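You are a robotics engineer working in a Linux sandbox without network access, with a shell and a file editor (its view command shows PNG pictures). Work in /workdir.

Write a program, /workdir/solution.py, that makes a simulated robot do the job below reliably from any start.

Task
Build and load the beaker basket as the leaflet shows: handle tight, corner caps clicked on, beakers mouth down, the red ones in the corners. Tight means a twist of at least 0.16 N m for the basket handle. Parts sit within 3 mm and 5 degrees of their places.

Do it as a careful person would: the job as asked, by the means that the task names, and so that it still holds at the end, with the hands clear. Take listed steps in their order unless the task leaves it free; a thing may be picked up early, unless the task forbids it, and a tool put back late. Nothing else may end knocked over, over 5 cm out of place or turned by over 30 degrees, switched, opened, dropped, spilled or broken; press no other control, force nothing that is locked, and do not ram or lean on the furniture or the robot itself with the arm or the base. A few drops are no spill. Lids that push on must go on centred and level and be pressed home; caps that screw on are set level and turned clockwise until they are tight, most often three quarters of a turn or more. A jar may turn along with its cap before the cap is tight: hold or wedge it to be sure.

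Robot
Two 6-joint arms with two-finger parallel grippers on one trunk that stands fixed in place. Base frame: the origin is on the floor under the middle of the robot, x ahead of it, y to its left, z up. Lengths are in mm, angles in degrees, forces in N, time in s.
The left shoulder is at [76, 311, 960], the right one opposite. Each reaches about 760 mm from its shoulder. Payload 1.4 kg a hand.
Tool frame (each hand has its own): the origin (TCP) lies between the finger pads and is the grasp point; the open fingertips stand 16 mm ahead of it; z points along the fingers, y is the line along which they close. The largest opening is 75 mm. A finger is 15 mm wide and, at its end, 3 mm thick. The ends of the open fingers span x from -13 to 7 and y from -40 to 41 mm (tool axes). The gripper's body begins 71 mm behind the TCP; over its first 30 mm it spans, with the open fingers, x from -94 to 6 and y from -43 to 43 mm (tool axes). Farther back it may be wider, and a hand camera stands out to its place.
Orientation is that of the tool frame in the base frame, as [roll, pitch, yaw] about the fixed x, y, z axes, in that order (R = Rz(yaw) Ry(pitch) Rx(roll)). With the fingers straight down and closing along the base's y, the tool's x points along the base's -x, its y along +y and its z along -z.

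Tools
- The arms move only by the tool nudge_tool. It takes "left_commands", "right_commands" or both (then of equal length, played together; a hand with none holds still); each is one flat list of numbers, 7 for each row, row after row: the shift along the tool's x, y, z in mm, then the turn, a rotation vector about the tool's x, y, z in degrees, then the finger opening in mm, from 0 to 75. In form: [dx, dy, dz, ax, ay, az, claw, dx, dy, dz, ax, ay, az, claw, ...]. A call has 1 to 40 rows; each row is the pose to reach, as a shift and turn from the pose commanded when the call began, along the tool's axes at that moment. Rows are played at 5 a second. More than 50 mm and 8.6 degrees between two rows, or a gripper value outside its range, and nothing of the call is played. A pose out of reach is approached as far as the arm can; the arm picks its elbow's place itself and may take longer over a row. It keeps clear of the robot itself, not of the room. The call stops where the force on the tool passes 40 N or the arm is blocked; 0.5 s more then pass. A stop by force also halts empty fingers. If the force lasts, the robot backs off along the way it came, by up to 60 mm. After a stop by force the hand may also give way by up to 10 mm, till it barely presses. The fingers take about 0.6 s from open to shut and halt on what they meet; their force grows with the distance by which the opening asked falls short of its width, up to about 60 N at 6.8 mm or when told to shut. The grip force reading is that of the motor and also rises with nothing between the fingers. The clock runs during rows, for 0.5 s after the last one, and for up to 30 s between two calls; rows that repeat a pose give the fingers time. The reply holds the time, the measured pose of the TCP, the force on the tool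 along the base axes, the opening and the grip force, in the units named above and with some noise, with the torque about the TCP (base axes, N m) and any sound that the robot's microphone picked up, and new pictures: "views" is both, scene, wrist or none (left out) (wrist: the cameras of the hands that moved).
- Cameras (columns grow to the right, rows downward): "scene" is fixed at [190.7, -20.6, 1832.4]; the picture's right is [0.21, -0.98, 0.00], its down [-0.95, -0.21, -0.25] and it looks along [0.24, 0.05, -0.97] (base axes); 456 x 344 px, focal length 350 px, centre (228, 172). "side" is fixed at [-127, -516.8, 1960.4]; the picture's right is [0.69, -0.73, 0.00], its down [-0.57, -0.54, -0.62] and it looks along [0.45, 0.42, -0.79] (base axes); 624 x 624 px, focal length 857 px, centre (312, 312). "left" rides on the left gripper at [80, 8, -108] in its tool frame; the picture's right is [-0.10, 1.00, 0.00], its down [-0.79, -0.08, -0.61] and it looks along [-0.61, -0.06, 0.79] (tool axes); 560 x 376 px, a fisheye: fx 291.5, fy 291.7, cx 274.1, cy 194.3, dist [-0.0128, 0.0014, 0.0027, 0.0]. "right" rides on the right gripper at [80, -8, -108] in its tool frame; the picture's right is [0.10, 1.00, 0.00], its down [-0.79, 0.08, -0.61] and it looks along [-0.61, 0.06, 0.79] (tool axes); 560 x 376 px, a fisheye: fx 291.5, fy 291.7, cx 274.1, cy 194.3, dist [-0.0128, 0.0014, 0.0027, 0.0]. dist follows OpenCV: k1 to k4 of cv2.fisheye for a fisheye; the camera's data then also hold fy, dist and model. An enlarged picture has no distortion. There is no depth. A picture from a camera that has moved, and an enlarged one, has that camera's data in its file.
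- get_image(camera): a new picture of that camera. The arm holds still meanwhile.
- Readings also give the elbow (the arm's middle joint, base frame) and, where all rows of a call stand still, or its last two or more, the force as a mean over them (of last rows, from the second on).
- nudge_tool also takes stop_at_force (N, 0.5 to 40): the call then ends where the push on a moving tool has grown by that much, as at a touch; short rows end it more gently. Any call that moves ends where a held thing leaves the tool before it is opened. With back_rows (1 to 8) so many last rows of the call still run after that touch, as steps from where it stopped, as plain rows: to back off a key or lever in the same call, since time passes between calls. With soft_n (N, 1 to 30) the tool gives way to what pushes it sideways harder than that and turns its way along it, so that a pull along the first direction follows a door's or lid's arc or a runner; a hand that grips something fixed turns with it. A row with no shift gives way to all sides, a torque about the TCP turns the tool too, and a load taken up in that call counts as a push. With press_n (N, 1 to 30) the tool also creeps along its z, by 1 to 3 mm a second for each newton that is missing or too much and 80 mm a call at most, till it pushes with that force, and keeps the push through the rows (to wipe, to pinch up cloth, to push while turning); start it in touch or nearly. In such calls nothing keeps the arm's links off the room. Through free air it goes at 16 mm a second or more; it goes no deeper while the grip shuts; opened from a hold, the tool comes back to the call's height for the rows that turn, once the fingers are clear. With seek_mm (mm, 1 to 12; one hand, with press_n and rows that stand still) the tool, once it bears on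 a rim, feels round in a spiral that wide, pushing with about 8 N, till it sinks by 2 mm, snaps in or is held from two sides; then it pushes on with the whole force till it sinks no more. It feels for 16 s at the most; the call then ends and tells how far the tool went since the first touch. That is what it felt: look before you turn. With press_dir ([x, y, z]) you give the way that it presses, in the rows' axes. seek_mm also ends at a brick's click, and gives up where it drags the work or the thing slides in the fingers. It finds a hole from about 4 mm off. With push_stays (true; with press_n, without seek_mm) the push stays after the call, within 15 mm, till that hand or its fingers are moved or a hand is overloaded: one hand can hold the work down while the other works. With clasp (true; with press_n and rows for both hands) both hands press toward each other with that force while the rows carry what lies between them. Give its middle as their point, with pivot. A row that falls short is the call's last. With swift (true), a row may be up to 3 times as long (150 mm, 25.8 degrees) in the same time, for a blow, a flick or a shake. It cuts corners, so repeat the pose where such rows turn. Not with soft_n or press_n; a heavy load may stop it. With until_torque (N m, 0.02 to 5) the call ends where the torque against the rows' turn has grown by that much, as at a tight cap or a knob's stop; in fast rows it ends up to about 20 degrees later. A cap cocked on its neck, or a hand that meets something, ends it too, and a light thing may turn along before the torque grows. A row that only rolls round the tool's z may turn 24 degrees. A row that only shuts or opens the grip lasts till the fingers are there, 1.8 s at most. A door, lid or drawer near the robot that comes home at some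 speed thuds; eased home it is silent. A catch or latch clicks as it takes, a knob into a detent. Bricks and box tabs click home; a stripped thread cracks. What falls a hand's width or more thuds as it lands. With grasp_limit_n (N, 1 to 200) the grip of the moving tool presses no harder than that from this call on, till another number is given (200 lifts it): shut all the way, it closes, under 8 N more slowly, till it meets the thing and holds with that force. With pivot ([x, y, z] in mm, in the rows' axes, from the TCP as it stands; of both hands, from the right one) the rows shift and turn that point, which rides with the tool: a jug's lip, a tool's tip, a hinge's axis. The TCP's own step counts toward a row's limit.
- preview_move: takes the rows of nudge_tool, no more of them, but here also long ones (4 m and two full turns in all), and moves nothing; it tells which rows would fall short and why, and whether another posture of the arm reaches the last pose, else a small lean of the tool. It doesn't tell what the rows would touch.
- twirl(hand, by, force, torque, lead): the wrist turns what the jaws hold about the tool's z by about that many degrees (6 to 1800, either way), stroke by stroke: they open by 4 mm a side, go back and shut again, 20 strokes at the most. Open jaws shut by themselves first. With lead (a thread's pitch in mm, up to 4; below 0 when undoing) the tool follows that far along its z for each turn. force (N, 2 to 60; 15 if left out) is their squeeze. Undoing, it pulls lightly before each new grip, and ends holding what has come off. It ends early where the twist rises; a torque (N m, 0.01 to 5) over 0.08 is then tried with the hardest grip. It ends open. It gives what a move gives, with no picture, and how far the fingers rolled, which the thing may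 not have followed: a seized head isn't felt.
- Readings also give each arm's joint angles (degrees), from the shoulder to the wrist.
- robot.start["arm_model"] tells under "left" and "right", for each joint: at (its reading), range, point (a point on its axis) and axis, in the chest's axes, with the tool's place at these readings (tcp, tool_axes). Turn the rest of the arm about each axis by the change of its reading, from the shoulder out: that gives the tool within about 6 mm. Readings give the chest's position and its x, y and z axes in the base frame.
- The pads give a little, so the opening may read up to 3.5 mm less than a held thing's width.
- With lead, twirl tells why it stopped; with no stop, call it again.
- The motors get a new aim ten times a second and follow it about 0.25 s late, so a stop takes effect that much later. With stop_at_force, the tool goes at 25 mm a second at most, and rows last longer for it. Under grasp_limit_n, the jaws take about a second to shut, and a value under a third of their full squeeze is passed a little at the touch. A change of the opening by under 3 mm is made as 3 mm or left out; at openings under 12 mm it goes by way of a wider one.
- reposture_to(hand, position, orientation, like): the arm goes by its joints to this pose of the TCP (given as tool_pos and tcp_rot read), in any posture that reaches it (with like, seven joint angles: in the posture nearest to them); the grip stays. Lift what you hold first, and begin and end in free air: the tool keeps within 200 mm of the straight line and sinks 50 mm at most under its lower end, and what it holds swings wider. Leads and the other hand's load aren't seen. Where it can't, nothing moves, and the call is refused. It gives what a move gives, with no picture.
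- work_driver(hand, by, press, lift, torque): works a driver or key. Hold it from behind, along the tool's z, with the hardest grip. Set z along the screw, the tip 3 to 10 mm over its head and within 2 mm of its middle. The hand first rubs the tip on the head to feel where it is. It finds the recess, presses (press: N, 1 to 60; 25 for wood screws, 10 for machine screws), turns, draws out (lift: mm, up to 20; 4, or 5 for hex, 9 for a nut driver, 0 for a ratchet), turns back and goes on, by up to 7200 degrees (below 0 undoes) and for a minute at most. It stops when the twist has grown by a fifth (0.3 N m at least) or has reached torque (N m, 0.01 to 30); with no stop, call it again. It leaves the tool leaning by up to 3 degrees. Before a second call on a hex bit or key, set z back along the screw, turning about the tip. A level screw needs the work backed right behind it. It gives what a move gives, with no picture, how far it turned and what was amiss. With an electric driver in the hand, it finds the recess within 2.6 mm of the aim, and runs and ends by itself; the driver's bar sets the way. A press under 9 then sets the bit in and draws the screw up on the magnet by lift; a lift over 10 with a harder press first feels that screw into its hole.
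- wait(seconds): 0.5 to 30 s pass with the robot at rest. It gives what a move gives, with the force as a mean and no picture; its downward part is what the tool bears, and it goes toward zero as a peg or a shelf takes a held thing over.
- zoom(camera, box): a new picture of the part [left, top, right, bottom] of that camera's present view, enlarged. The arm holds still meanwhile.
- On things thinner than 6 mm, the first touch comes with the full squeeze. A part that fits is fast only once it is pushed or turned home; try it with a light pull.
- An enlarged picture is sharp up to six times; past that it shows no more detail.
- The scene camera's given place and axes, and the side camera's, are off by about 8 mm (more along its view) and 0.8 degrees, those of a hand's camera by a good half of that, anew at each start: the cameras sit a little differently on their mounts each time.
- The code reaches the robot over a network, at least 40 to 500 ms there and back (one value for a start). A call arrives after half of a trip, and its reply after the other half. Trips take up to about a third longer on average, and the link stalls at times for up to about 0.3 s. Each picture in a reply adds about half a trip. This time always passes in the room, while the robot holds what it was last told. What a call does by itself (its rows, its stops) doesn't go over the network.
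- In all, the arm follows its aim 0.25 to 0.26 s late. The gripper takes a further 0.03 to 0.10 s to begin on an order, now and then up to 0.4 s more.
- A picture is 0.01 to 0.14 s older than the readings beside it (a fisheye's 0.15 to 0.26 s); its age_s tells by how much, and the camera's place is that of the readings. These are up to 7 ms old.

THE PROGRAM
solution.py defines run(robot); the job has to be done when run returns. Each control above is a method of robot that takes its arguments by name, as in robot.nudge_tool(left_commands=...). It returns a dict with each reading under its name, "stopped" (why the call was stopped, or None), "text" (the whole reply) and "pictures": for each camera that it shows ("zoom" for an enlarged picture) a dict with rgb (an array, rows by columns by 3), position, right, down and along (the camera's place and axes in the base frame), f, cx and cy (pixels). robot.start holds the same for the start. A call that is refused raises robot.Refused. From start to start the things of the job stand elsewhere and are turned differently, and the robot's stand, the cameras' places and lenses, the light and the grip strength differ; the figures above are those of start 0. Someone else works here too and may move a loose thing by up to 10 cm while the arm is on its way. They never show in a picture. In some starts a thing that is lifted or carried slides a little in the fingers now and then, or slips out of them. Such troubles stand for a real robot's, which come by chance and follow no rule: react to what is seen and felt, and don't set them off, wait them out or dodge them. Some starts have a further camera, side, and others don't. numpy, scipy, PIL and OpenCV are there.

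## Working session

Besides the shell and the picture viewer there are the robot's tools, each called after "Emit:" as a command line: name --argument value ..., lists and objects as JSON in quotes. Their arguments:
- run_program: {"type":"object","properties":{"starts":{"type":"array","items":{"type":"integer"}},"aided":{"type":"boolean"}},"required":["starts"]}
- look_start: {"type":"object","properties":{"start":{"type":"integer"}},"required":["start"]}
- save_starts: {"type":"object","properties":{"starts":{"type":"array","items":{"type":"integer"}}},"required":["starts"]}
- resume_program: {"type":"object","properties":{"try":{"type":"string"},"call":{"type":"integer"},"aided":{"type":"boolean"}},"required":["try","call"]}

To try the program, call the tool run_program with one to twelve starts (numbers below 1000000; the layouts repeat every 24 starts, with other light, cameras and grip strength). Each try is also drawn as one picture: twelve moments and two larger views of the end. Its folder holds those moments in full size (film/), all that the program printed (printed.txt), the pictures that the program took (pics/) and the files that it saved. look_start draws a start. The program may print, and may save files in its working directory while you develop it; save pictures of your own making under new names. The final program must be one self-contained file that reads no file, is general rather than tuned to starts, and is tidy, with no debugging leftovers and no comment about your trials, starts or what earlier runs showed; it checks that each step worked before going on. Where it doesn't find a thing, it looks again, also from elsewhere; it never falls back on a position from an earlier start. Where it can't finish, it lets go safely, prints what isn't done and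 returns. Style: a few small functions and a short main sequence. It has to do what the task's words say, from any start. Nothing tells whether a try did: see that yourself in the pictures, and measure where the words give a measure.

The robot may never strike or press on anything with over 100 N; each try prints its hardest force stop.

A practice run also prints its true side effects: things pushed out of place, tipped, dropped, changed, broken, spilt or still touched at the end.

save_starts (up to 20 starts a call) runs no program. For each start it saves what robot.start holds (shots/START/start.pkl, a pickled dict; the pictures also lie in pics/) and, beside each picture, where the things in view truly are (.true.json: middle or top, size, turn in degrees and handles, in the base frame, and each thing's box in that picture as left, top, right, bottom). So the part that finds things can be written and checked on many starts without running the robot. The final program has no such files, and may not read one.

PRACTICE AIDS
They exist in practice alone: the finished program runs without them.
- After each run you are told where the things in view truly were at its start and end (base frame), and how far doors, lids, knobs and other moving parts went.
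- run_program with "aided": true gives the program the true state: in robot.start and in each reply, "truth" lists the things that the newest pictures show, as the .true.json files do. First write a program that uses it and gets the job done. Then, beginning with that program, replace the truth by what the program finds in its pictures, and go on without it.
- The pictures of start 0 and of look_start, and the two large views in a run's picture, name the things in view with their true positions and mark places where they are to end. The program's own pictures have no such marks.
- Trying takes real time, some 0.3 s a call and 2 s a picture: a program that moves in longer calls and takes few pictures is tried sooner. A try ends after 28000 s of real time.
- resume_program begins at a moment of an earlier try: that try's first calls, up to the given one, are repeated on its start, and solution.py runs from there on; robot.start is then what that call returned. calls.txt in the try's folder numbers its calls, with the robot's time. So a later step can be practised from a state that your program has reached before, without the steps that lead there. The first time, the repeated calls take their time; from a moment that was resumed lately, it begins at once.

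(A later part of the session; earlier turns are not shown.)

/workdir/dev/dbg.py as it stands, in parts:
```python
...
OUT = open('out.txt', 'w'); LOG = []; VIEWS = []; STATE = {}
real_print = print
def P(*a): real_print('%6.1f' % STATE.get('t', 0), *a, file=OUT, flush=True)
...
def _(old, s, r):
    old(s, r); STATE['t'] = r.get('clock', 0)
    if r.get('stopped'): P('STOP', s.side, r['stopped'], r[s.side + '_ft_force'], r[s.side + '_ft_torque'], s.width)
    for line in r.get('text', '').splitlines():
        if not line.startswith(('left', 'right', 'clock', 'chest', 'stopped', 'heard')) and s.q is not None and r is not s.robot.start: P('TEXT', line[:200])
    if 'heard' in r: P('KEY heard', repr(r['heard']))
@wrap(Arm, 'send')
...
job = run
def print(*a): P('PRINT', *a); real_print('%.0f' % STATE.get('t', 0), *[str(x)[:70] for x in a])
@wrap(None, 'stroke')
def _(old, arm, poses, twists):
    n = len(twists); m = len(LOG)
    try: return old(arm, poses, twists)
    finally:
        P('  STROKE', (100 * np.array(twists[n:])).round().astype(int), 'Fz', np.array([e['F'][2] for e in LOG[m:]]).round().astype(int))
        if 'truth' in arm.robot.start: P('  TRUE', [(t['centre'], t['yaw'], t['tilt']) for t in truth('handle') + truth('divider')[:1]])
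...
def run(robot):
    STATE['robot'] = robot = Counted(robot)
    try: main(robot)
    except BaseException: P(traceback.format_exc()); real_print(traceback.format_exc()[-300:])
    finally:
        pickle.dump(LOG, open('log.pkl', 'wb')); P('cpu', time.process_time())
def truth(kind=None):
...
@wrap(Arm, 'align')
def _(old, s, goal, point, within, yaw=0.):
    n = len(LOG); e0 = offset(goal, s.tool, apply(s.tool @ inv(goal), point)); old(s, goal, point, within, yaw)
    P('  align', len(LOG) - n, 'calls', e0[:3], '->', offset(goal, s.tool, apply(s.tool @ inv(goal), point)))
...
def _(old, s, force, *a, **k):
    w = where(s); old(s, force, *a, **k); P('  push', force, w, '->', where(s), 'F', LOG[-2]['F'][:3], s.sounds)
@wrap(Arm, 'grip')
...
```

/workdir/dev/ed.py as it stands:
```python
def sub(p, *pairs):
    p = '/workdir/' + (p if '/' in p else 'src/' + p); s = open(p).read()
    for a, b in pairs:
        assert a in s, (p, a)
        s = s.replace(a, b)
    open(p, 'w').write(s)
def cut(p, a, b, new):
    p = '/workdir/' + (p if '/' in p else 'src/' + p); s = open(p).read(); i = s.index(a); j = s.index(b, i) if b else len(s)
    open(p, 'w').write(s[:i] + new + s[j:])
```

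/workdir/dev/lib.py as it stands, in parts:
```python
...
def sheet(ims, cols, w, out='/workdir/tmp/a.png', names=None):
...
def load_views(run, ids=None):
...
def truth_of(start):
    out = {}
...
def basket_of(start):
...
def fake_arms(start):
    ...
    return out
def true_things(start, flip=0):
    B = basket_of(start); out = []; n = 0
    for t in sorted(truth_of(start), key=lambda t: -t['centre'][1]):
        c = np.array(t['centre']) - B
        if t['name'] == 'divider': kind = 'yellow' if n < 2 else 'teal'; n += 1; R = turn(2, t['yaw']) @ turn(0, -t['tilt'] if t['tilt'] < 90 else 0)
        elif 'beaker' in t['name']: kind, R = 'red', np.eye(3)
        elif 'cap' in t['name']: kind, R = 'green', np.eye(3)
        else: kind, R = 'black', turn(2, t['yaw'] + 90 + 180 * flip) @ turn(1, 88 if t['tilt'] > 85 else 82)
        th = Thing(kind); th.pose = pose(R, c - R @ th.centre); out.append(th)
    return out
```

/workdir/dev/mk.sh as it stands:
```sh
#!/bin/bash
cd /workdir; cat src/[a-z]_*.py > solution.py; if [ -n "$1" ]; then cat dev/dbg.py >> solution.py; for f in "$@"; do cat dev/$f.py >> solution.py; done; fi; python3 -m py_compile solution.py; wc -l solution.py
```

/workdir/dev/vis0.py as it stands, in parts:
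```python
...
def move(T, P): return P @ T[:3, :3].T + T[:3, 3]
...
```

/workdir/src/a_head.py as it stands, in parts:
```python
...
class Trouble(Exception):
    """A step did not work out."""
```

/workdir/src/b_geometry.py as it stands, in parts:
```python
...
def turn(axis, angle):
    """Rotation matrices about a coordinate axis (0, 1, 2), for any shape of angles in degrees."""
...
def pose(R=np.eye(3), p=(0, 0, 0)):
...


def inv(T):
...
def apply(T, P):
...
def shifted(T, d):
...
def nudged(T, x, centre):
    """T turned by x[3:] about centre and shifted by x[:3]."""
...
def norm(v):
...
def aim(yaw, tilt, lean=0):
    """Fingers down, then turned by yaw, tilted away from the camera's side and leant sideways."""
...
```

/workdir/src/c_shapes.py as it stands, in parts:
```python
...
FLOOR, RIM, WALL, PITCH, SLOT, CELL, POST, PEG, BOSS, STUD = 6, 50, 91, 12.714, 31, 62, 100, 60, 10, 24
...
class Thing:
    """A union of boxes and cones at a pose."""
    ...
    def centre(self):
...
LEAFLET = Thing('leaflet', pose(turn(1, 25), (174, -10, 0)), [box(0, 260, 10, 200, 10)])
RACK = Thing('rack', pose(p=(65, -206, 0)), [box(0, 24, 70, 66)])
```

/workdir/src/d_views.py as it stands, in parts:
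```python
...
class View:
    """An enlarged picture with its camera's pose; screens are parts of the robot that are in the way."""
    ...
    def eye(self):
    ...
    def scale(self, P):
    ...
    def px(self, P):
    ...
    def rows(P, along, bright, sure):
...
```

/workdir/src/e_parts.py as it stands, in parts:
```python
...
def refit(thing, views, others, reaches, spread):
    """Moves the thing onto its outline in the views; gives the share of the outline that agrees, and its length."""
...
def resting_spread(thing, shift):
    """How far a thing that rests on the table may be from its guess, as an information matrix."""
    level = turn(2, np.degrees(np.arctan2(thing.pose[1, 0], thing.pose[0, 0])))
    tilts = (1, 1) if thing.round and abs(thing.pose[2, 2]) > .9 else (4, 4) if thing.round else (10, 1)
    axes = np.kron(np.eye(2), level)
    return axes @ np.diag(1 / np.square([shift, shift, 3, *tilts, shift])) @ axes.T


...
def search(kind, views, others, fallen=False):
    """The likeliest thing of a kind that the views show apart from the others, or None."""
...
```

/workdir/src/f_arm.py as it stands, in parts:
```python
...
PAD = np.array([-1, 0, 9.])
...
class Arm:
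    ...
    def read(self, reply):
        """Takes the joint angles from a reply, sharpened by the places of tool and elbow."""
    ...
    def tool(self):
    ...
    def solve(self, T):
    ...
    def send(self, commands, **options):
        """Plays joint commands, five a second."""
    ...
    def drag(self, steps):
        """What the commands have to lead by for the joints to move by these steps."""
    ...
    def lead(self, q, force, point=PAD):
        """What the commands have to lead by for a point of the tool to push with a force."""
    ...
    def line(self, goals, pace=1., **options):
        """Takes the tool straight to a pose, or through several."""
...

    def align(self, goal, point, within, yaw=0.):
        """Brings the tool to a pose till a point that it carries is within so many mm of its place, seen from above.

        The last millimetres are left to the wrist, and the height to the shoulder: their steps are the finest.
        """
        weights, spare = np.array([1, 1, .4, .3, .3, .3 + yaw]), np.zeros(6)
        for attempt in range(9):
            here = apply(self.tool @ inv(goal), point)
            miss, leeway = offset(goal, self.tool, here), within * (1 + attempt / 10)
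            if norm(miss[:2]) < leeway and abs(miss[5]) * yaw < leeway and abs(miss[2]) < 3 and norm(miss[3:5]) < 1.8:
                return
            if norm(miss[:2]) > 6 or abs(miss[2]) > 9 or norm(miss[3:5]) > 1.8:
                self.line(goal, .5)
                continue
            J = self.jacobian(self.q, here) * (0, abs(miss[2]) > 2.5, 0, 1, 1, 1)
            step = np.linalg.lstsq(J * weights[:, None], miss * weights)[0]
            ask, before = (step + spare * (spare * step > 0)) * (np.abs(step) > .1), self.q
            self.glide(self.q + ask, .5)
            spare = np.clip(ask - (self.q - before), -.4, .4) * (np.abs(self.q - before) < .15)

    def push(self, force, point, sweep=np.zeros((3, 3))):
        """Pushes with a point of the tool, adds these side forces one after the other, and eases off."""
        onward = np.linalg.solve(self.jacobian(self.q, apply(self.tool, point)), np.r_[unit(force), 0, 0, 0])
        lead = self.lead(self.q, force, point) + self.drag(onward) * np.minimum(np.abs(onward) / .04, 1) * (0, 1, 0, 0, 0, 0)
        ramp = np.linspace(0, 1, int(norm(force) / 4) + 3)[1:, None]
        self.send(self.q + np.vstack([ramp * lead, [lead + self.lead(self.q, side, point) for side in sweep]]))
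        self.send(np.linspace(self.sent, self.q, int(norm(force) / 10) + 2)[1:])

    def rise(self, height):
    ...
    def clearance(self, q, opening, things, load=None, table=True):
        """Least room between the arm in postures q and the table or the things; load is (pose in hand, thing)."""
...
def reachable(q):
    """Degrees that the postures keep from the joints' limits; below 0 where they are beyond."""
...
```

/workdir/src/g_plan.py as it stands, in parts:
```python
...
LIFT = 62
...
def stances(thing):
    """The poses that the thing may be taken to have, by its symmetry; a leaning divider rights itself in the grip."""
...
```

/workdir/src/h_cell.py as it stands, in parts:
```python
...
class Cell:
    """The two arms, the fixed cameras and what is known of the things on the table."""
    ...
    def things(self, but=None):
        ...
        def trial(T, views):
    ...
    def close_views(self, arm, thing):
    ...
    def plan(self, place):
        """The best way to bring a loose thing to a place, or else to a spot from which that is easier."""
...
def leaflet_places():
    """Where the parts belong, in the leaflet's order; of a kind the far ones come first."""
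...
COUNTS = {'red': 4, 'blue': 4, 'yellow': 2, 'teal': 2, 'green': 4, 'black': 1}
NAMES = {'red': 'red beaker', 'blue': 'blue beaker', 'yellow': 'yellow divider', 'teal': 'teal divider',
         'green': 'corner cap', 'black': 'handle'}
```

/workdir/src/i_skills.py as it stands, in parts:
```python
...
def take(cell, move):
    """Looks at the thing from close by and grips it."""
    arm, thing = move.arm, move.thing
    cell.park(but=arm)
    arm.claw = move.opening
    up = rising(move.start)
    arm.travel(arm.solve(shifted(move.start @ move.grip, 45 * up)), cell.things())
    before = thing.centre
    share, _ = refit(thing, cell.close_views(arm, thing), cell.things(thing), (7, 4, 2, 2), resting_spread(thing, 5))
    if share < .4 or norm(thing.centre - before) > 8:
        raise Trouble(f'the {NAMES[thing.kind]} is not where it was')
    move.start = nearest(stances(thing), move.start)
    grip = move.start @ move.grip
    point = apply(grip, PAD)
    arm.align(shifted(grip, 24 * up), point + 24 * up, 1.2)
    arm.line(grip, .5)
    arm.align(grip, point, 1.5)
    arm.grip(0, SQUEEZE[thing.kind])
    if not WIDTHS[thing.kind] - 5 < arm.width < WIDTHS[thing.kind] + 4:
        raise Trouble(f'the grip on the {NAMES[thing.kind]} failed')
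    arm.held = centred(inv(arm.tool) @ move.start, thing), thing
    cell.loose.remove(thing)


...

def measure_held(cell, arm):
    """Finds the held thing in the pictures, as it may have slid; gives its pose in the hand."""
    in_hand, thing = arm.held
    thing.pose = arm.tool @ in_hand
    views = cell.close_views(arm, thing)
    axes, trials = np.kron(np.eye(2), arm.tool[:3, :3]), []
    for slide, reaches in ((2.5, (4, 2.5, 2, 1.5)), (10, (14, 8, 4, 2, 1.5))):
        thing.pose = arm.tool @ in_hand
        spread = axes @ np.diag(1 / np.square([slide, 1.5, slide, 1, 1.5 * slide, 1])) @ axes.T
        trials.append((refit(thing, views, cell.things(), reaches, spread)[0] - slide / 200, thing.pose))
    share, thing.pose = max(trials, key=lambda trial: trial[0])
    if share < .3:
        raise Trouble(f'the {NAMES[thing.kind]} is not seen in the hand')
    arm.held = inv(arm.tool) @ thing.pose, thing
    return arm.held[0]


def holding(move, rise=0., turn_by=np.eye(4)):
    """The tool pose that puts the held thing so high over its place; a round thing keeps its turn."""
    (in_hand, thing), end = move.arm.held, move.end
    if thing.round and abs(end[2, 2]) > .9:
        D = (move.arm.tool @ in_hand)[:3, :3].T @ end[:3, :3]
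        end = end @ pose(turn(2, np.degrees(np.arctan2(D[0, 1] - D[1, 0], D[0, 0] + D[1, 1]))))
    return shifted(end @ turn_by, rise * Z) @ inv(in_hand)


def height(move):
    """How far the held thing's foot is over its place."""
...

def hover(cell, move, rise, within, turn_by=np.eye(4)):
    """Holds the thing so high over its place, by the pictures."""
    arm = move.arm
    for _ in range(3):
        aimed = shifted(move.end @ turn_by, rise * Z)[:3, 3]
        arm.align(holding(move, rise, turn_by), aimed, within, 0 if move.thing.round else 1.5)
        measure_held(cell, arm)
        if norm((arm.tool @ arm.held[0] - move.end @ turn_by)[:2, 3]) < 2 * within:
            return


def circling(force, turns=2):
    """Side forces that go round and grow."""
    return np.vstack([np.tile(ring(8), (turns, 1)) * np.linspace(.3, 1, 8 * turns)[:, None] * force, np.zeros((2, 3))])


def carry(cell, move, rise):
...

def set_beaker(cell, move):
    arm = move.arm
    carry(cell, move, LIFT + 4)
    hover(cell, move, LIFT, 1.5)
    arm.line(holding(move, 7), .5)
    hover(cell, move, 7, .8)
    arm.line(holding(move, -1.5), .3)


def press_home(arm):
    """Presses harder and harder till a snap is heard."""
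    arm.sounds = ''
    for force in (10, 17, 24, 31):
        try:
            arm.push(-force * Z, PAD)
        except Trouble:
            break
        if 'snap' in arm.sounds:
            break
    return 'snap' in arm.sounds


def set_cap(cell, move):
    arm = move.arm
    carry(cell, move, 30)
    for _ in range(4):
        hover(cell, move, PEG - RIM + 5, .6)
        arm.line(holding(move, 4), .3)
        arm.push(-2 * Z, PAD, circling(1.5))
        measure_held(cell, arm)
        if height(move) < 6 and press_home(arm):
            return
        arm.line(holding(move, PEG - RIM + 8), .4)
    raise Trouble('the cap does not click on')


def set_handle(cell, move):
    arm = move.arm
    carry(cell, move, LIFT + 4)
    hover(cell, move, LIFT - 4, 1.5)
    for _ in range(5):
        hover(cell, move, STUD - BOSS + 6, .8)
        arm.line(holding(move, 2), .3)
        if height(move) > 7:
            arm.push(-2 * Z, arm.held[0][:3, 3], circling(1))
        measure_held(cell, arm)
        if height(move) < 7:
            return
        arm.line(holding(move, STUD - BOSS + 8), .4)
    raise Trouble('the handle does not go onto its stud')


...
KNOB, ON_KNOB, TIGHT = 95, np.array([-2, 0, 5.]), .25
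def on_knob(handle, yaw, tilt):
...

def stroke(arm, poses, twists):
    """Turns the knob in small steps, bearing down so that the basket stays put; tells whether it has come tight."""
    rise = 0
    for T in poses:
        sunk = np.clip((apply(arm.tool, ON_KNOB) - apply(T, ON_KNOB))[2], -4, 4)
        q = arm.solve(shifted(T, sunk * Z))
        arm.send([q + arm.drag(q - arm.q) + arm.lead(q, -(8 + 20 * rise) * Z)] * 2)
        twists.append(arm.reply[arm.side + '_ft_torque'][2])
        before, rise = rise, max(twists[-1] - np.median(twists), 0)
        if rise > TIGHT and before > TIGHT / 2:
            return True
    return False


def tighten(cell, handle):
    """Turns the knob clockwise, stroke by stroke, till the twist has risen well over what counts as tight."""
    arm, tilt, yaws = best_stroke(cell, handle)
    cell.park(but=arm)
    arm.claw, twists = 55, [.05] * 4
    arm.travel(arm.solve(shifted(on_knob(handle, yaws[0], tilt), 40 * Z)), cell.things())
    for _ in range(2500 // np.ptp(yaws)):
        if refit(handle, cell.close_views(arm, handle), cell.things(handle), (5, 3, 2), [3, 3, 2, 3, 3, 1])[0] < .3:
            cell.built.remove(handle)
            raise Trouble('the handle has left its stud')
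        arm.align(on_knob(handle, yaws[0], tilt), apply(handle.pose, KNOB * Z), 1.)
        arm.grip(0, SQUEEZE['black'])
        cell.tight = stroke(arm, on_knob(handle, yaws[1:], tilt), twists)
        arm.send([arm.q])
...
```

```bash
cd /workdir && cat > tmp/e.py <<'EOF'
exec(open('/workdir/dev/ed.py').read())
cut('i_skills.py', "def measure_held", "def holding", '''def measure_held(cell, arm):
    """Finds the held thing in the pictures; it counts as having slid only where that fits them clearly better."""
    in_hand, thing = arm.held
    thing.pose = arm.tool @ in_hand
    views = cell.close_views(arm, thing)
    axes, trials = np.kron(np.eye(2), arm.tool[:3, :3]), []
    still = [1.5, 1, 1.5, .3, .6, .3] if thing.round else [2.5, 1.5, 2.5, 1, 4, 1]
    for spread, reaches, doubt in ((still, (4, 2.5, 2, 1.5), 0), ([8, 1.5, 8, 1, 12, 1], (14, 8, 4, 2, 1.5), .15 if thing.round else .04)):
        thing.pose = arm.tool @ in_hand
        share = refit(thing, views, cell.things(), reaches, axes @ np.diag(1 / np.square(spread)) @ axes.T)[0]
        trials.append((share - doubt, thing.pose))
    share, thing.pose = max(trials, key=lambda trial: trial[0])
    if share < .25:
        raise Trouble(f'the {NAMES[thing.kind]} is not seen in the hand')
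    arm.held = inv(arm.tool) @ thing.pose, thing


''')
cut('i_skills.py', "def hover", "def circling", '''def hover(cell, move, rise, within, turn_by=np.eye(4)):
    """Holds the thing so high over its place, by the pictures."""
    arm = move.arm
    for _ in range(3):
        aimed = shifted(move.end @ turn_by, rise * Z)[:3, 3]
        arm.align(holding(move, rise, turn_by), aimed, within, 0 if move.thing.round else 1.5, min(rise - .5, 3))
        measure_held(cell, arm)
        if norm((arm.tool @ arm.held[0] - move.end @ turn_by)[:2, 3]) < within + .6:
            return


''')
cut('i_skills.py', "def set_beaker", "def set_handle", '''def set_beaker(cell, move):
    """Lowers the beaker into its cell and centres it just over the floor."""
    carry(cell, move, LIFT + 4)
    hover(cell, move, LIFT, 1.5)
    move.arm.line(holding(move, 5), .5)
    hover(cell, move, 2.5, .7)


def press_home(arm):
    """Presses harder and harder till a snap is heard."""
    for force in (15, 22, 28, 33):
        if 'snap' not in arm.sounds:
            with suppress(Trouble):
                arm.push(-force * Z, PAD)
    return 'snap' in arm.sounds


def set_cap(cell, move):
    """Wiggles the cap onto its peg and presses it home; it tries nearer and farther too, where pictures tell least."""
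    arm = move.arm
    carry(cell, move, 30)
    arm.sounds = ''
    for farther in (0, -2.5, 2.5, 0):
        beside = pose(p=farther * X)
        hover(cell, move, PEG - RIM + 5, .6, beside)
        arm.line(holding(move, 4, beside), .3)
        arm.push(-2 * Z, PAD, circling(1.5))
        measure_held(cell, arm)
        if (height(move) < 7 or 'snap' in arm.sounds) and press_home(arm):
            return
        arm.line(holding(move, PEG - RIM + 8), .4)
    raise Trouble('the cap does not click on')


''')
cut('i_skills.py', "def stroke", "def tighten", '''def stroke(arm, handle, tilt, yaws, twists):
    """Turns the knob step by step, bearing down so that the basket stays put; tells whether it has come tight."""
    yaw = yaws[0]
    while yaw > yaws[-1]:
        free = np.median(twists)
        yaw = max(yaw - (3 if max(twists[-3:]) > free + TIGHT / 3 else 12), yaws[-1])
        T = on_knob(handle, yaw, tilt)
        q = arm.solve(shifted(T, np.clip((apply(arm.tool, ON_KNOB) - apply(T, ON_KNOB))[2], -4, 4) * Z))
        arm.send([q + arm.drag(q - arm.q) + arm.lead(q, -9 * Z)] * 2)
        twists.append(arm.reply[arm.side + '_ft_torque'][2])
        if twists[-1] > free + TIGHT and twists[-2] > free + TIGHT / 2:
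            return True
    return False


''')
sub('i_skills.py', ("stroke(arm, on_knob(handle, yaws[1:], tilt), twists)", "stroke(arm, handle, tilt, yaws, twists)"))
sub('f_arm.py', ("def align(self, goal, point, within, yaw=0.):", "def align(self, goal, point, within, yaw=0., level=3.):"),
  ("abs(miss[2]) < 3 and", "abs(miss[2]) < level and"), ("abs(miss[2]) > 2.5, 0", "abs(miss[2]) > level - .4, 0"),
  ("""        self.send(self.q + np.vstack([ramp * lead, [lead + self.lead(self.q, side, point) for side in sweep]]))
        self.send(np.linspace(self.sent, self.q, int(norm(force) / 10) + 2)[1:])
""", """        ease = np.linspace(1, 0, int(norm(force) / 10) + 2)[1:, None]
        self.send(self.q + np.vstack([ramp * lead, [lead + self.lead(self.q, side, point) for side in sweep], ease * lead]))
        self.send([self.q])
"""))
sub('e_parts.py', ("[shift, shift, 3, *tilts, shift]", "[shift, shift, 1.2 if thing.round else 3, *tilts, shift]"))
sub('dev/dbg.py', ("def _(old, arm, poses, twists):", "def _(old, arm, h, tilt, yaws, twists):"), ("old(arm, poses, twists)", "old(arm, h, tilt, yaws, twists)"),
  ("def _(old, s, goal, point, within, yaw=0.):", "def _(old, s, goal, point, *a):"), ("old(s, goal, point, within, yaw)", "old(s, goal, point, *a)"),
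  ("    if 'heard' in r: P(", "    if STATE['t'] > STATE.get('limit', 2300) or STATE.get('prints', 0) > STATE.get('maxprints', 9): STATE['limit'] = STATE['maxprints'] = 1e9; raise SystemExit('dev limit')\n    if 'heard' in r: P("),
  ("def print(*a): P(", "def print(*a): STATE['prints'] = STATE.get('prints', 0) + 1; P("))
EOF
python3 tmp/e.py
cat > tmp/c4.py <<'EOF'
exec(open('/workdir/dev/lib.py').read())
for run in sys.argv[1:]:
    start = int(run.split('start')[1]); TT = true_things(start)
    L = [e for e in pickle.load(open(f'/workdir/runs/{run}/log.pkl', 'rb')) if e['what'] == 'refit' and e['kind'] in ('green', 'red', 'blue') and e['reaches'][0] == 7]
    L = [(e, min(TT, key=lambda t: norm(t.centre - Thing(e['kind'], e['T']).centre))) for e in L]
    L = [(e, t) for e, t in L if norm(t.centre - Thing(e['kind'], e['T']).centre) < 6][:9]
    V = load_views(run, [i for e, _ in L for i in e['ids']])
    for e, t in L:
        views = [V[i] for i in e['ids']]; others = [Thing(*o) for o in e['others']]; out = [Thing(e['kind'], e['T0']).centre - t.centre, Thing(e['kind'], e['T']).centre - t.centre]
        for vs in (views, views[:1]):
            th = Thing(e['kind'], e['T0'].copy()); th.pose[2, 3] = 0
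            r = refit(th, vs, others, e['reaches'], resting_spread(th, 4)); out.append(np.r_[th.centre - t.centre, r[0]])
        print(run, e['kind'], e['ids'][0], *[str(o.round(1)) for o in out])
EOF
python3 tmp/c4.py 020_start0 020_start1 020_start2 020_start5
```

```text
020_start0 green 129 [-0.5  0.3  0.8] [ 1.9  2.9 -0.8] [1.1 1.6 0.1 0.8] [1.1 1.6 0.1 0.8]
020_start0 green 222 [-0.2  0.2  0.3] [ 2.4  2.9 -1.3] [1.  1.3 0.  0.7] [1.  1.3 0.  0.7]
020_start0 green 312 [-0.1 -0.4 -0.1] [ 2.7  1.7 -0.7] [1.5 0.7 0.2 0.8] [1.5 0.7 0.2 0.8]
020_start0 green 501 [-2.5 -1.8  1.3] [-0.1  0.6 -0.2] [-0.5 -0.1  0.3  0.8] [-0.5 -0.1  0.3  0.8]
020_start0 green 597 [-6.5 -4.8  0.9] [-2.7 -2.9 -0.6] [-3.6 -4.   0.2  0.8] [-3.6 -4.   0.2  0.8]
020_start0 green 699 [-7.5 -5.2  0.7] [-4.2 -3.3 -0.6] [-4.9 -4.4  0.2  0.8] [-4.9 -4.4  0.2  0.8]
020_start1 green 126 [-0.3  0.3 -0.5] [ 0.2 -0.1  1.1] [ 0.2 -0.1  1.1  0.8] [2.8 0.8 0.2 0.7]
020_start1 green 228 [ 0.6 -0.1  2. ] [ 0.8 -0.2  1.2] [ 0.8 -0.1  1.1  0.8] [2.3 1.7 0.1 0.8]
020_start1 green 327 [2.4 1.3 1.5] [2.3 1.5 1.2] [2.3 1.6 1.1 0.8] [4.2 3.  0.1 0.8]
020_start1 green 369 [-0.7 -0.4  0.1] [-0.7 -0.4  0.1] [-0.4 -0.7  0.5  0. ] [-0.4 -0.7  0.5  0. ]
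020_start2 green 129 [-0.9  0.6  1.2] [-0.4  0.6  1. ] [-0.4  0.6  0.9  0.8] [0.7 1.3 0.1 0.7]
020_start2 green 144 [-0.7 -0.2  0.2] [0.  0.4 1.5] [-0.   0.3  1.4  0.8] [ 1.7 -2.2  0.3  0.9]
020_start2 green 177 [-0.8 -1.1  1.5] [-0.1 -0.6  1.4] [-0.1 -0.6  1.1  0.8] [ 2.1 -1.   0.2  0.8]
020_start2 red 195 [-0.2 -0.2  2.1] [-1.1 -0.2  0.6] [-1.  -0.1  0.7  0.9] [-0.9  0.2  0.5  0.9]
020_start5 green 132 [-0.5  0.  -0.7] [-0.5  0.  -0.7] [-0.5  0.   0.5  0. ] [-0.5  0.   0.5  0. ]
020_start5 green 246 [-0.  -0.4 -2.9] [1.4 0.4 0.2] [0.9 0.3 1.  0.8] [1.5 0.3 0.2 0.8]
020_start5 green 309 [ 0.4 -0.2 -1.8] [ 3.7 -1.  -1.9] [ 2.1 -1.   0.3  0.7] [ 2.3 -1.   0.2  0.9]
020_start5 red 351 [-0.1 -0.   1.4] [-0.6  0.1  0.1] [-0.5  0.3 -0.1  0.9] [-0.9 -0.1  0.3  0.9]
020_start5 blue 483 [-1.2  0.2  1.5] [ 0.8 -2.1  0.7] [ 1.  -1.8  0.2  0.7] [ 1.2 -1.7 -0.1  0.8]
020_start5 red 498 [0.5 0.1 1.8] [-0.2  0.7 -0. ] [-0.1  0.8  0.   0.9] [-0.4  0.5  0.2  0.8]
020_start5 red 507 [2.4 2.7 1.8] [2.1 2.9 1.1] [2.3 3.3 0.7 0.9] [2.5 3.6 0.5 0.9]
020_start5 blue 567 [ 1.2 -0.2  1.1] [ 0.1 -0.9 -0.7] [-0.2 -1.1 -0.1  0.9] [-0.3 -1.3 -0.   0.8]
020_start5 blue 582 [1.  0.2 1.8] [0.8 0.2 1.5] [1.  0.2 1.1 0.9] [1.6 0.1 0.7 0.9]
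```

```bash
cd /workdir && cat > tmp/e.py <<'EOF'
exec(open('/workdir/dev/ed.py').read())
sub('f_arm.py', ("        self.send([self.q])\n", ""))
sub('i_skills.py', ("(7, 4, 2, 2), resting_spread(thing, 5))", "(7, 4, 2, 2), resting_spread(thing, 4))"))
sub('dev/dbg.py', ("P('cpu', time.process_time())", "P('cpu', time.process_time(), 'MB', __import__('resource').getrusage(0).ru_maxrss // 1024, 'wall', time.time() - T00)"), ("real_print = print", "real_print = print; T00 = time.time()"), ("LOG[-2]['F'][:3], s.sounds", "s.sounds"))
EOF
python3 tmp/e.py; cat tmp/t4.py; python3 - <<'EOF'
import pickle
print([s for s in range(40) if 'side' not in pickle.load(open(f'/workdir/shots/{s}/start.pkl','rb'))['pictures']])
EOF
free -m; nproc
```

```text
exec(open('/workdir/dev/lib.py').read())
# survey test: t4.py noside|all runs...
ims=[]
for run in sys.argv[2:]:
    s=int(run.split('start')[1]); L=pickle.load(open(f'runs/{run}/log.pkl','rb')); ids=[e for e in L if e['what']=='seek'][0]['ids']; A=load_views(run); V=[A[i] for i in ids]
    if sys.argv[1]=='noside': V=[v for v in V if v.size[0]!=624]
    B=basket_of(s); tr=np.array([t['centre'] for t in truth_of(s)])-B; found=[Thing('basket'),LEAFLET]; out=''; T0=time.time()
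    for kind,n in COUNTS.items():
        F=[]
        for i in range(n):
            t=search(kind,V,found+F)
            if t: F.append(t)
        out+=f' | {kind}'+('' if len(F)==n else f' MISSING {n-len(F)}')
        for t in F:
            sh=refit(t,V,found+[o for o in F if o is not t],(3,),resting_spread(t,10)); e=t.centre-tr[norm(tr-t.centre).argmin()]; out+=' %s/%d'%('%.0f'%norm(e) if norm(e)<4 else '?' if kind=='green' and norm(e)>25 else e.round(0),100*sh[0])
        found+=F
    print(run,'%.0fs'%(time.time()-T0),out); ims+=[show(v,found[2:]) for v in V[-4:]]
sheet(ims,4,400)
[]
               total        used        free      shared  buff/cache   available
Mem:            3984         375        2565          13        1284        3609
Swap:              0           0           0
2
```

```bash
cd /workdir && cat > tmp/p1.py <<'EOF'
exec(open('/workdir/dev/lib.py').read())
import resource
for start in map(int, sys.argv[1:]):
    c = Cell.__new__(Cell); c.arms = fake_arms(start); c.rng = np.random.default_rng(0); c.basket, c.places, c.built, c.tight = Thing('basket'), leaflet_places(), [], False
    TT = true_things(start); rows = []
    for flip in (0, 1):
        c.loose = [t for t in true_things(start, flip) if t.kind not in ('yellow', 'teal')]; c.built = c.places[:4]; t0 = time.time()
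        try: m = c.plan(c.places[4]); rows.append('%s %.0f %s up%s' % (m.arm.side, m.cost, 'RELAY' * (m.place is not c.places[4]), m.thing.pose[:2, 2].round(1)) + ' %.0fs' % (time.time() - t0))
        except Trouble as e: rows.append(str(e))
    print(start, rows, resource.getrusage(0).ru_maxrss // 1024, flush=True)
EOF
python3 - <<'EOF'
exec(open('/workdir/dev/lib.py').read())
import resource
run='020_start0'; L=pickle.load(open(f'runs/{run}/log.pkl','rb')); ids=[e for e in L if e['what']=='seek'][0]['ids']; A=load_views(run, ids); V=[A[i] for i in ids]
print(resource.getrusage(0).ru_maxrss // 1024)
found=[Thing('basket'),LEAFLET]
for kind in COUNTS:
    t0=time.time(); search(kind,V,found); print(kind, resource.getrusage(0).ru_maxrss // 1024, time.time()-t0)
for kind in COUNTS:
    t0=time.time(); search(kind,V,found,True); print(kind, resource.getrusage(0).ru_maxrss // 1024, time.time()-t0)
EOF
timeout 500 python3 tmp/p1.py $(seq 0 23)
```

```text
110
red 181 0.4172477722167969
blue 181 0.21065402030944824
yellow 203 1.7590808868408203
teal 203 1.9791741371154785
green 203 0.14153122901916504
black 315 1.3408300876617432
red 315 0.4898343086242676
blue 315 0.6180634498596191
yellow 315 1.8825321197509766
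teal 315 1.6403508186340332
green 315 0.24499750137329102
black 315 0.6743743419647217
0 ['right 3 RELAY up[ 1.  -0.3] 4s', 'left 5  up[-1.   0.3] 0s'] 89
1 ['left 6 RELAY up[0.7 0.7] 3s', 'left 5  up[-0.7 -0.7] 0s'] 94
2 ['right 5  up[ 0.1 -1. ] 0s', 'left 6  up[-0.1  1. ] 0s'] 97
3 ['right 5  up[-0.2 -1. ] 0s', 'right 5  up[0.2 1. ] 0s'] 100
4 ['right 2 RELAY up[ 1.  -0.2] 4s', 'left 6  up[-1.   0.2] 0s'] 103
5 ['right 5  up[-0.9 -0.5] 0s', 'left 9  up[0.9 0.5] 0s'] 106
6 ['right 5  up[-0. -1.] 0s', 'left 6  up[0. 1.] 0s'] 108
7 ['no way to bring a handle to its place', 'no way to bring a handle to its place'] 111
8 ['right 5  up[-0.8  0.6] 0s', 'right 4  up[ 0.8 -0.6] 0s'] 114
9 ['right 6  up[-1.  -0.3] 0s', 'right 6  up[1.  0.3] 0s'] 117
10 ['right 2 RELAY up[ 0.9 -0.4] 4s', 'left 5  up[-0.9  0.4] 0s'] 119
11 ['right 5  up[ 0.6 -0.8] 0s', 'right 5  up[-0.6  0.8] 0s'] 122
12 ['left 5  up[-0.9 -0.4] 0s', 'right 2 RELAY up[0.9 0.4] 3s'] 125
13 ['right 11  up[ 0.3 -1. ] 0s', 'left 7  up[-0.3  1. ] 0s'] 128
14 ['right 6  up[-0.8 -0.6] 0s', 'right 2 RELAY up[0.8 0.6] 4s'] 131
15 ['no way to bring a handle to its place', 'right 6  up[-0.9 -0.5] 0s'] 133
16 ['right 7  up[ 0.9 -0.4] 0s', 'right 5  up[-0.9  0.4] 0s'] 136
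17 ['left 7  up[-1. -0.] 0s', 'right 2 RELAY up[1. 0.] 4s'] 139
18 ['right 7  up[0. 1.] 0s', 'right 5  up[-0. -1.] 0s'] 142
19 ['right 6  up[-0.9 -0.5] 0s', 'right 4  up[0.9 0.5] 0s'] 145
20 ['right 5  up[0.8 0.6] 0s', 'right 6  up[-0.8 -0.6] 0s'] 145
21 ['right 4  up[ 0.2 -1. ] 0s', 'right 4  up[-0.2  1. ] 0s'] 145
22 ['left 5  up[-0.6 -0.8] 0s', 'left 6  up[0.6 0.8] 0s'] 145
23 ['right 10  up[ 0.6 -0.8] 0s', 'right 4  up[-0.6  0.8] 0s'] 145
```

```bash
cd /workdir && grep -h "PLAN black" runs/020_start*/out.txt | cut -c1-150; python3 - <<'EOF'
import cv2, numpy as np
ims=[]
for s in (7,15):
    for cam in ('scene','side'):
        import glob
        f=sorted(glob.glob(f'/workdir/shots/{s}/pics/*{cam}.png'))[0]; im=cv2.imread(f)
        im = im[60:230,110:340] if cam=='scene' else im[130:430,130:530]
        ims.append(cv2.resize(im,(720,540),interpolation=cv2.INTER_CUBIC))
cv2.imwrite('/workdir/tmp/a.png',np.vstack([np.hstack(ims[:2]),np.hstack(ims[2:])]))
exec(open('/workdir/dev/lib.py').read())
for s in (7,15):
    print(basket_of(s), [(t.kind, t.centre.round().tolist()) for t in true_things(s)])
EOF
```

```text
 314.8 PLAN black [ 0.  0. 10.]  left from [ -73.84 -178.06   15.11] tilt -60 cost 8.7 at [ 0.  0. 95.] rooms [ 4.92 21.58] open 39.0 q [ 42.  67.  49
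 343.4 PLAN black [-2.13 -0.28 10.  ]  right from [-148.11  -24.06   15.1 ] tilt 60 cost 5.1 at [ 0.  0. 95.] rooms [12.96 25.  ] open 51.0 q [ 66.  6
 293.1 PLAN black [-0.82  0.1  10.  ]  right from [-132.43 -203.34   14.61] tilt 70 cost 5.3 at [ 0.  0. 95.] rooms [12.99 25.  ] open 51.0 q [11. 60.
 345.4 PLAN black [ 0.  0. 10.]  right from [-197.03  -74.39    9.42] tilt 70 cost 7.2 at [ 0.  0. 95.] rooms [ 2.65 25.  ] open 51.0 q [ 24.  41. 102
[495.  40. 742.] [('red', [-56.0, 281.0, 36.0]), ('red', [-135.0, 273.0, 36.0]), ('red', [150.0, 266.0, 36.0]), ('red', [30.0, 257.0, 36.0]), ('red', [-23.0, 176.0, 36.0]), ('red', [148.0, 176.0, 36.0]), ('red', [-109.0, 175.0, 36.0]), ('red', [55.0, 157.0, 36.0]), ('green', [-176.0, 151.0, 9.0]), ('black', [141.0, -67.0, 15.0]), ('yellow', [49.0, -122.0, 24.0]), ('yellow', [65.0, -188.0, 30.0]), ('green', [-58.0, -207.0, 9.0]), ('teal', [65.0, -212.0, 30.0]), ('green', [-72.0, -251.0, 9.0]), ('teal', [65.0, -260.0, 30.0])]
[445. -60. 742.] [('red', [-37.0, 322.0, 36.0]), ('red', [-33.0, 253.0, 36.0]), ('red', [47.0, 252.0, 36.0]), ('red', [136.0, 244.0, 36.0]), ('red', [-31.0, 176.0, 36.0]), ('red', [125.0, 174.0, 36.0]), ('red', [-128.0, 167.0, 36.0]), ('red', [37.0, 160.0, 36.0]), ('green', [-170.0, -27.0, 9.0]), ('yellow', [76.0, -133.0, 26.0]), ('green', [-102.0, -157.0, 9.0]), ('yellow', [52.0, -185.0, 30.0]), ('teal', [65.0, -224.0, 30.0]), ('teal', [65.0, -260.0, 30.0]), ('black', [-62.0, -261.0, 14.0]), ('green', [-152.0, -271.0, 9.0])]
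```

View /workdir/tmp/a.png

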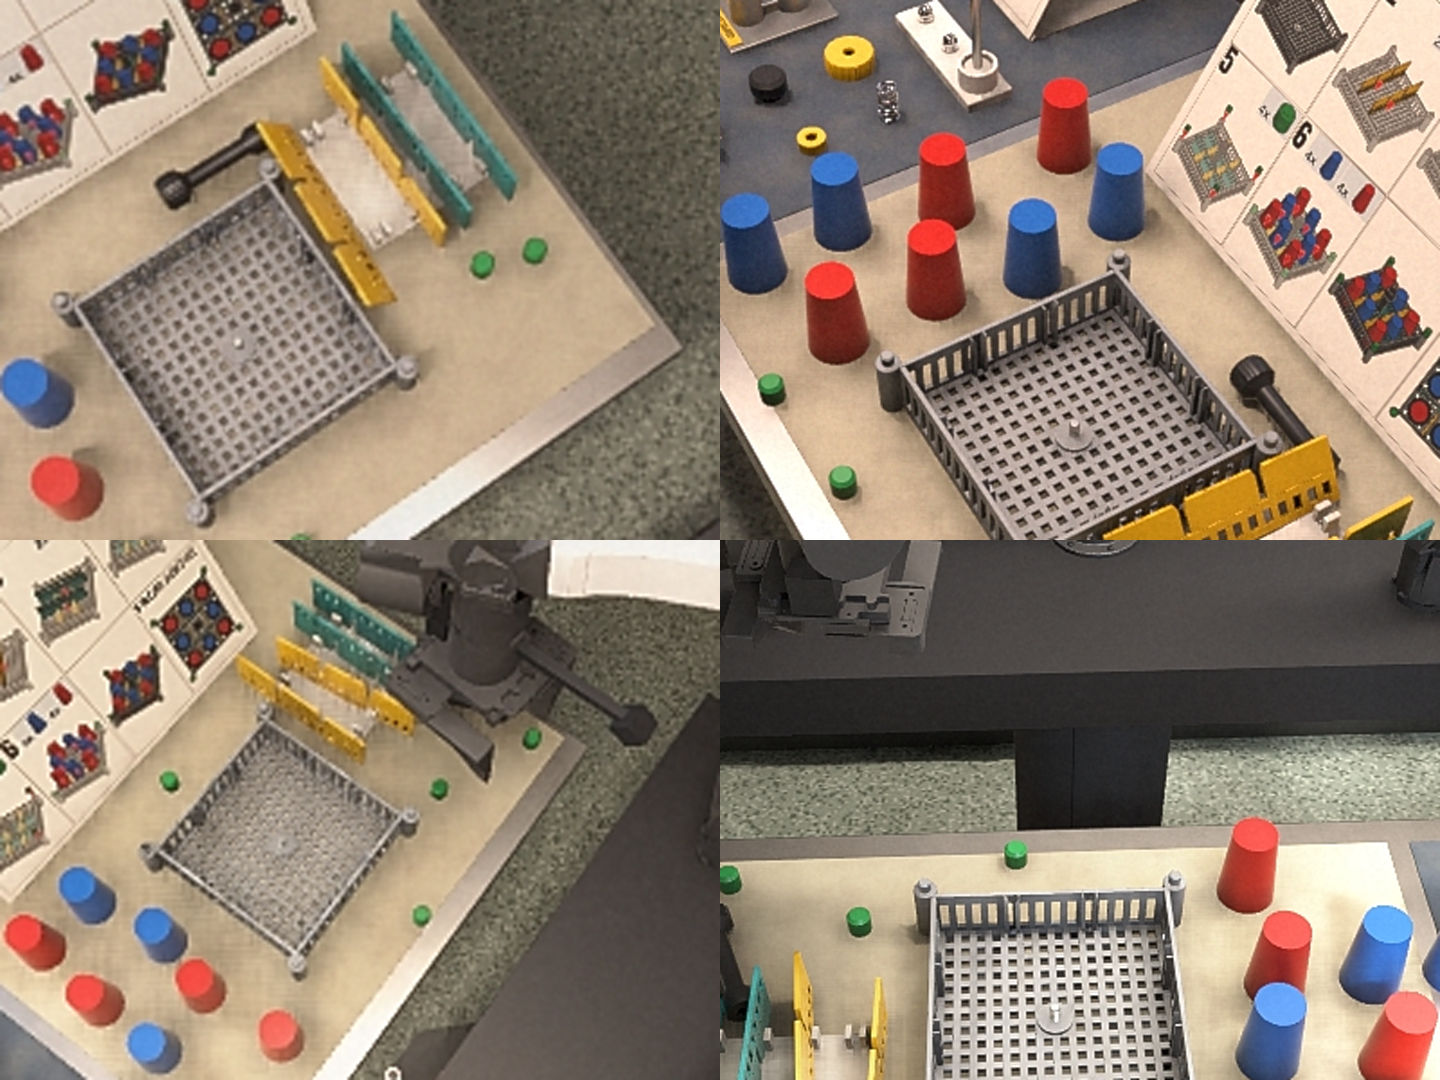

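```bash
cd /workdir && cat > tmp/p2.py <<'EOF'
exec(open('/workdir/dev/lib.py').read())
start, flip = int(sys.argv[1]), int(sys.argv[2])
arms = fake_arms(start); TT = true_things(start, flip); h = [t for t in TT if t.kind == 'black'][0]
others = [Thing('basket'), LEAFLET, RACK] + leaflet_places()[:4] + [t for t in TT if t.kind in ('red', 'green')]
print('knob', apply(h.pose, 95 * Z), 'foot', h.pose[:3, 3])
base = stances(h)[:1]
for arm in arms:
  for at, wide in ((95, 31), (50, 15), (8, 25.6)):
    rows = []
    for roll in range(-180, 180, 10):
      for skew in (0, -15, 15, -30, 30):
        tilts = np.arange(-95, 96, 5); R = aim(0, tilts); G = pose(R, at * Z - R @ PAD)
        S = base[0] @ pose(turn(2, roll)); c = apply(S, at * Z); T = nudged(np.eye(4), np.r_[0, 0, 0, 0, 0, skew], c) @ S @ G
        q = arm.solve(T); hi = arm.solve(shifted(T, LIFT * Z)); m = np.minimum(reachable(q), reachable(hi))
        for k in np.flatnonzero(m > 0):
            w = wide + 10
            room = min(arm.clearance(q[k] + (hi - q)[k] * u, w, others, table=False)[0] for u in (0, .2, .5)); tab = arm.clearance(q[k], w, [])[0]
            if room > -3 and tab > -2: rows.append((min(room, tab + 3, m[k]), roll, skew, tilts[k], room, tab, m[k], q[k].round()))
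    rows.sort(key=lambda r: -r[0]); print(arm.side, at, len(rows))
    for r in rows[:3] + [r for r in rows if r[2] == 0][:3]: print('   roll %d skew %d tilt %d room %.1f table %.1f margin %.1f' % r[1:7], r[7])
EOF
python3 tmp/p2.py 7 0 | head -1; python3 tmp/p2.py 7 1
```

```text
knob [183.47 -67.    16.48] foot [ 88.53 -67.    13.17]
knob [ 98.53 -67.    16.48] foot [193.47 -67.    13.17]
right 95 0
right 50 28
   roll 170 skew 30 tilt -50 room 9.6 table 3.3 margin 6.5 [22. 75. 38. 28. 77. -0.]
   roll -180 skew 30 tilt -50 room 4.4 table 5.6 margin 11.1 [25. 73. 42. 26. 87. -4.]
   roll 170 skew 30 tilt -45 room 3.8 table 3.2 margin 26.2 [22. 69. 53. 14. 77.  1.]
   roll 150 skew 0 tilt -60 room 3.0 table -0.1 margin 13.9 [19. 74. 42. 24. 75. 33.]
   roll 140 skew 0 tilt -65 room 10.1 table -1.2 margin 9.3 [16. 79. 37. 26. 63. 35.]
   roll 140 skew 0 tilt -60 room 5.7 table -1.4 margin 26.7 [17. 72. 52. 12. 67. 38.]
right 8 0
left 95 0
left 50 5
   roll -170 skew 0 tilt -45 room -0.5 table 3.2 margin 7.0 [ 31.  77.  37.  23. 105.  30.]
   roll -140 skew 15 tilt -70 room -1.5 table -1.0 margin 2.9 [22. 81. 31. 26. 73. 52.]
   roll -140 skew -15 tilt -50 room -1.6 table -1.6 margin 20.2 [21. 77. 45.  9. 65. 33.]
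   roll -170 skew 0 tilt -45 room -0.5 table 3.2 margin 7.0 [ 31.  77.  37.  23. 105.  30.]
left 8 0
```

```bash
cd /workdir && cat > tmp/p3.py <<'EOF'
exec(open('/workdir/dev/lib.py').read())
out = {}; ims = []
for s in range(24):
    B = basket_of(s); t = [t for t in truth_of(s) if 'handle' in t['name']]
    if not t: print(s, 'none'); continue
    t = t[0]; views = []
    for s2 in (s, s + 24):
        if s2 >= 40: continue
        st = pickle.load(open(f'/workdir/shots/{s2}/start.pkl', 'rb'))
        for cam in ('scene', 'side', 'left', 'right')[:2]:
            v = View(st['pictures'][cam]); v.pose = shifted(v.told, -B); views.append(v)
    c = np.array(t['centre']) - B; crop = []
    for v in views[:2]:
        k = 2.0 / v.scale(c) * .6; u = v.px(c); M = np.array([[k, 0, 100 - k * u[0]], [0, k, 100 - k * u[1]]])
        g = np.stack([*np.mgrid[80:-80:-1, 80:-80:-1], np.zeros((160, 160))], -1) + c; uv = v.px(g).astype('f4')
        crop.append(cv2.remap(v.rgb[..., ::-1], uv, None, cv2.INTER_CUBIC))
    ims.append(np.hstack(crop)); print(s, c, t['yaw'], t['tilt'], end=' | ')
sheet(ims, 4, 320, names=range(24))
EOF
python3 tmp/p3.py
```

```text
0 [ -74. -178.   15.] -106.0 88 | 1 [-149.  -24.   15.] -47.0 88 | 2 [-132. -203.   15.] -177.0 88 | 3 [-173. -104.   14.] 171.0 87 | 4 [ -84. -183.   15.] -100.0 88 | 5 [-196.  -74.    9.] 120.0 79 | 6 [-129. -205.   15.] 180.0 88 | 7 [141. -67.  15.] -90.0 88 | 8 [-146. -242.   15.] 50.0 88 | 9 [-129. -248.   15.] 106.0 88 | 10 [ -84. -198.   15.] -113.0 88 | 11 [ -98. -215.   15.] -141.0 88 | 12 [-184.   49.   10.] 112.0 81 | 13 [-157.  -42.   14.] -162.0 87 | 14 [ -77. -263.   15.] 126.0 88 | 15 [ -62. -261.   14.] -61.0 88 | 16 [-177. -115.   13.] -114.0 89 | 17 [-110. -186.   15.] 91.0 88 | 18 [ -94. -207.   15.] 0.0 88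 | 19 [-190. -245.    9.] 120.0 80 | 20 [-156. -251.   15.] -52.0 88 | 21 [-166. -274.   13.] -171.0 89 | 22 [-193.   -9.    9.] 145.0 80 | 23 [-177.  -59.   14.] -141.0 86 | 
```

View /workdir/tmp/a.png

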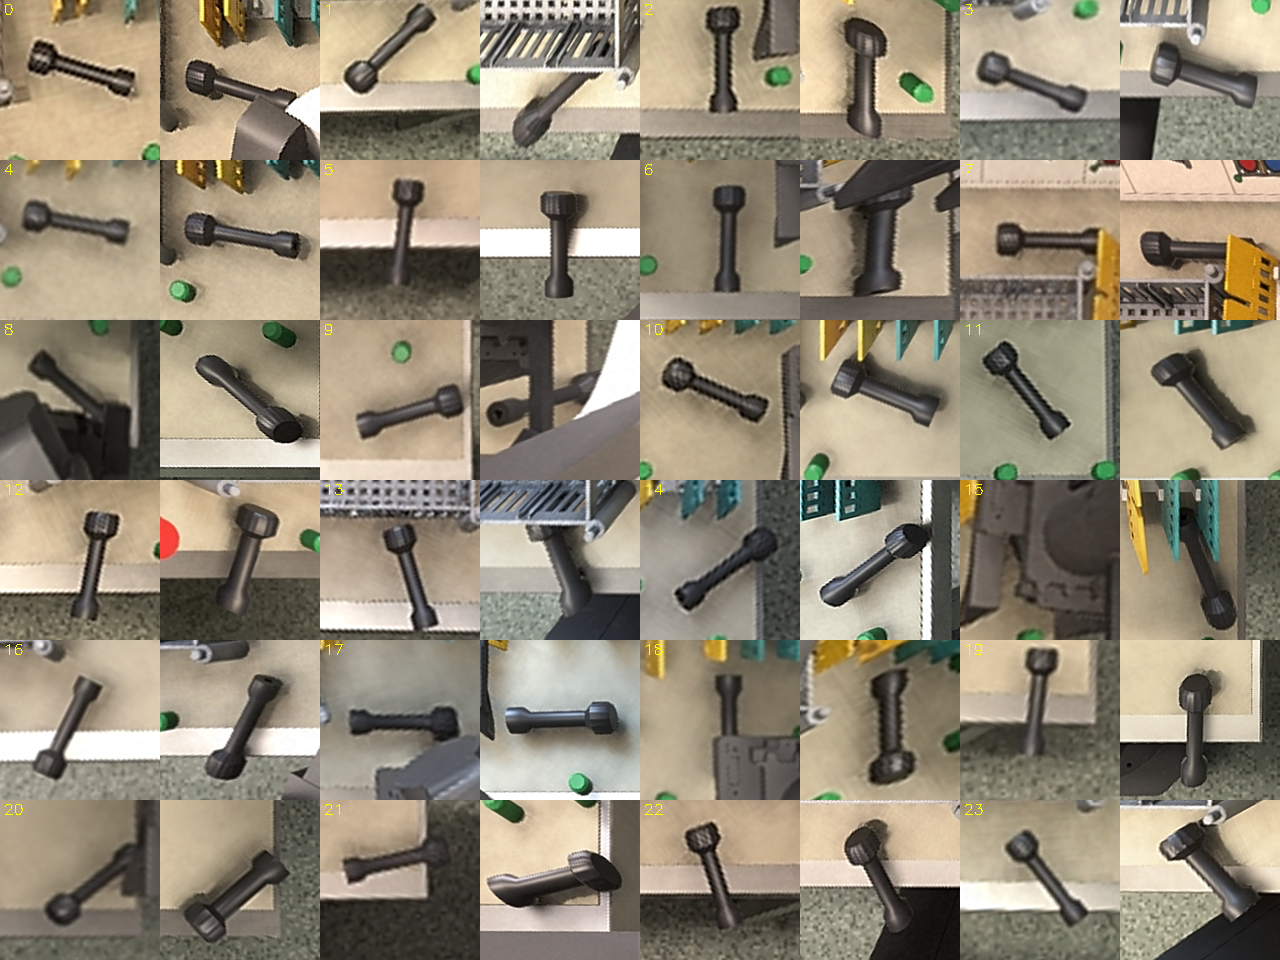

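```bash
cd /workdir && cat > tmp/e.py <<'EOF'
exec(open('/workdir/dev/ed.py').read())
sub('dev/lib.py', ("turn(2, t['yaw'] + 90 + 180 * flip)", "turn(2, KNOBS[start % 24] + 180 * flip)"), ("def true_things", "KNOBS = [74, 133, 3, 68, 80, -5, 0, 90, -130, -74, 67, 39, -8, 18, -54, -160, 155, -89, 180, -4, 128, -78, 18, 39]\ndef true_things"))
sub('tmp/p1.py', ("for flip in (0, 1):", "for flip in (0,):"))
EOF
python3 tmp/e.py; timeout 500 python3 tmp/p1.py $(seq 0 23); python3 tmp/p2.py 7 0
```

```text
0 ['left 9  up[0.3 1. ] 0s'] 89
1 ['right 5  up[-0.7  0.7] 0s'] 94
2 ['right 5  up[1.  0.1] 0s'] 97
3 ['left 6  up[0.4 0.9] 0s'] 99
4 ['left 9  up[0.2 1. ] 0s'] 102
5 ['right 2 RELAY up[ 1.  -0.1] 4s'] 105
6 ['right 6  up[1. 0.] 0s'] 105
7 ['no way to bring a handle to its place'] 105
8 ['right 6  up[-0.6 -0.8] 0s'] 106
9 ['right 4  up[ 0.3 -1. ] 0s'] 108
10 ['right 2 RELAY up[0.4 0.9] 4s'] 111
11 ['right 6  up[0.8 0.6] 0s'] 114
12 ['right 2 RELAY up[ 1.  -0.1] 3s'] 117
13 ['left 9 RELAY up[1.  0.3] 3s'] 120
14 ['right 5  up[ 0.6 -0.8] 0s'] 122
15 ['right 5  up[-0.9 -0.3] 0s'] 125
16 ['right 5  up[-0.9  0.4] 0s'] 128
17 ['right 6  up[ 0. -1.] 0s'] 131
18 ['right 6  up[-1.  0.] 0s'] 133
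19 ['right 4  up[ 1.  -0.1] 0s'] 136
20 ['right 5  up[-0.6  0.8] 0s'] 136
21 ['right 4  up[ 0.2 -1. ] 0s'] 136
22 ['right 2 RELAY up[0.9 0.3] 5s'] 136
23 ['left 9  up[0.8 0.6] 0s'] 136
knob [141.   -24.53  16.48] foot [ 141.   -119.47   13.17]
right 95 0
right 50 0
right 8 1
   roll 160 skew 0 tilt -95 room -2.0 table -0.4 margin 5.7 [ 18.  71.  45.  41.  89. 107.]
   roll 160 skew 0 tilt -95 room -2.0 table -0.4 margin 5.7 [ 18.  71.  45.  41.  89. 107.]
left 95 0
left 50 1
   roll -180 skew 30 tilt -40 room -1.9 table 5.6 margin 3.6 [ 25.  79.  33.  24.  65. -25.]
left 8 0
```

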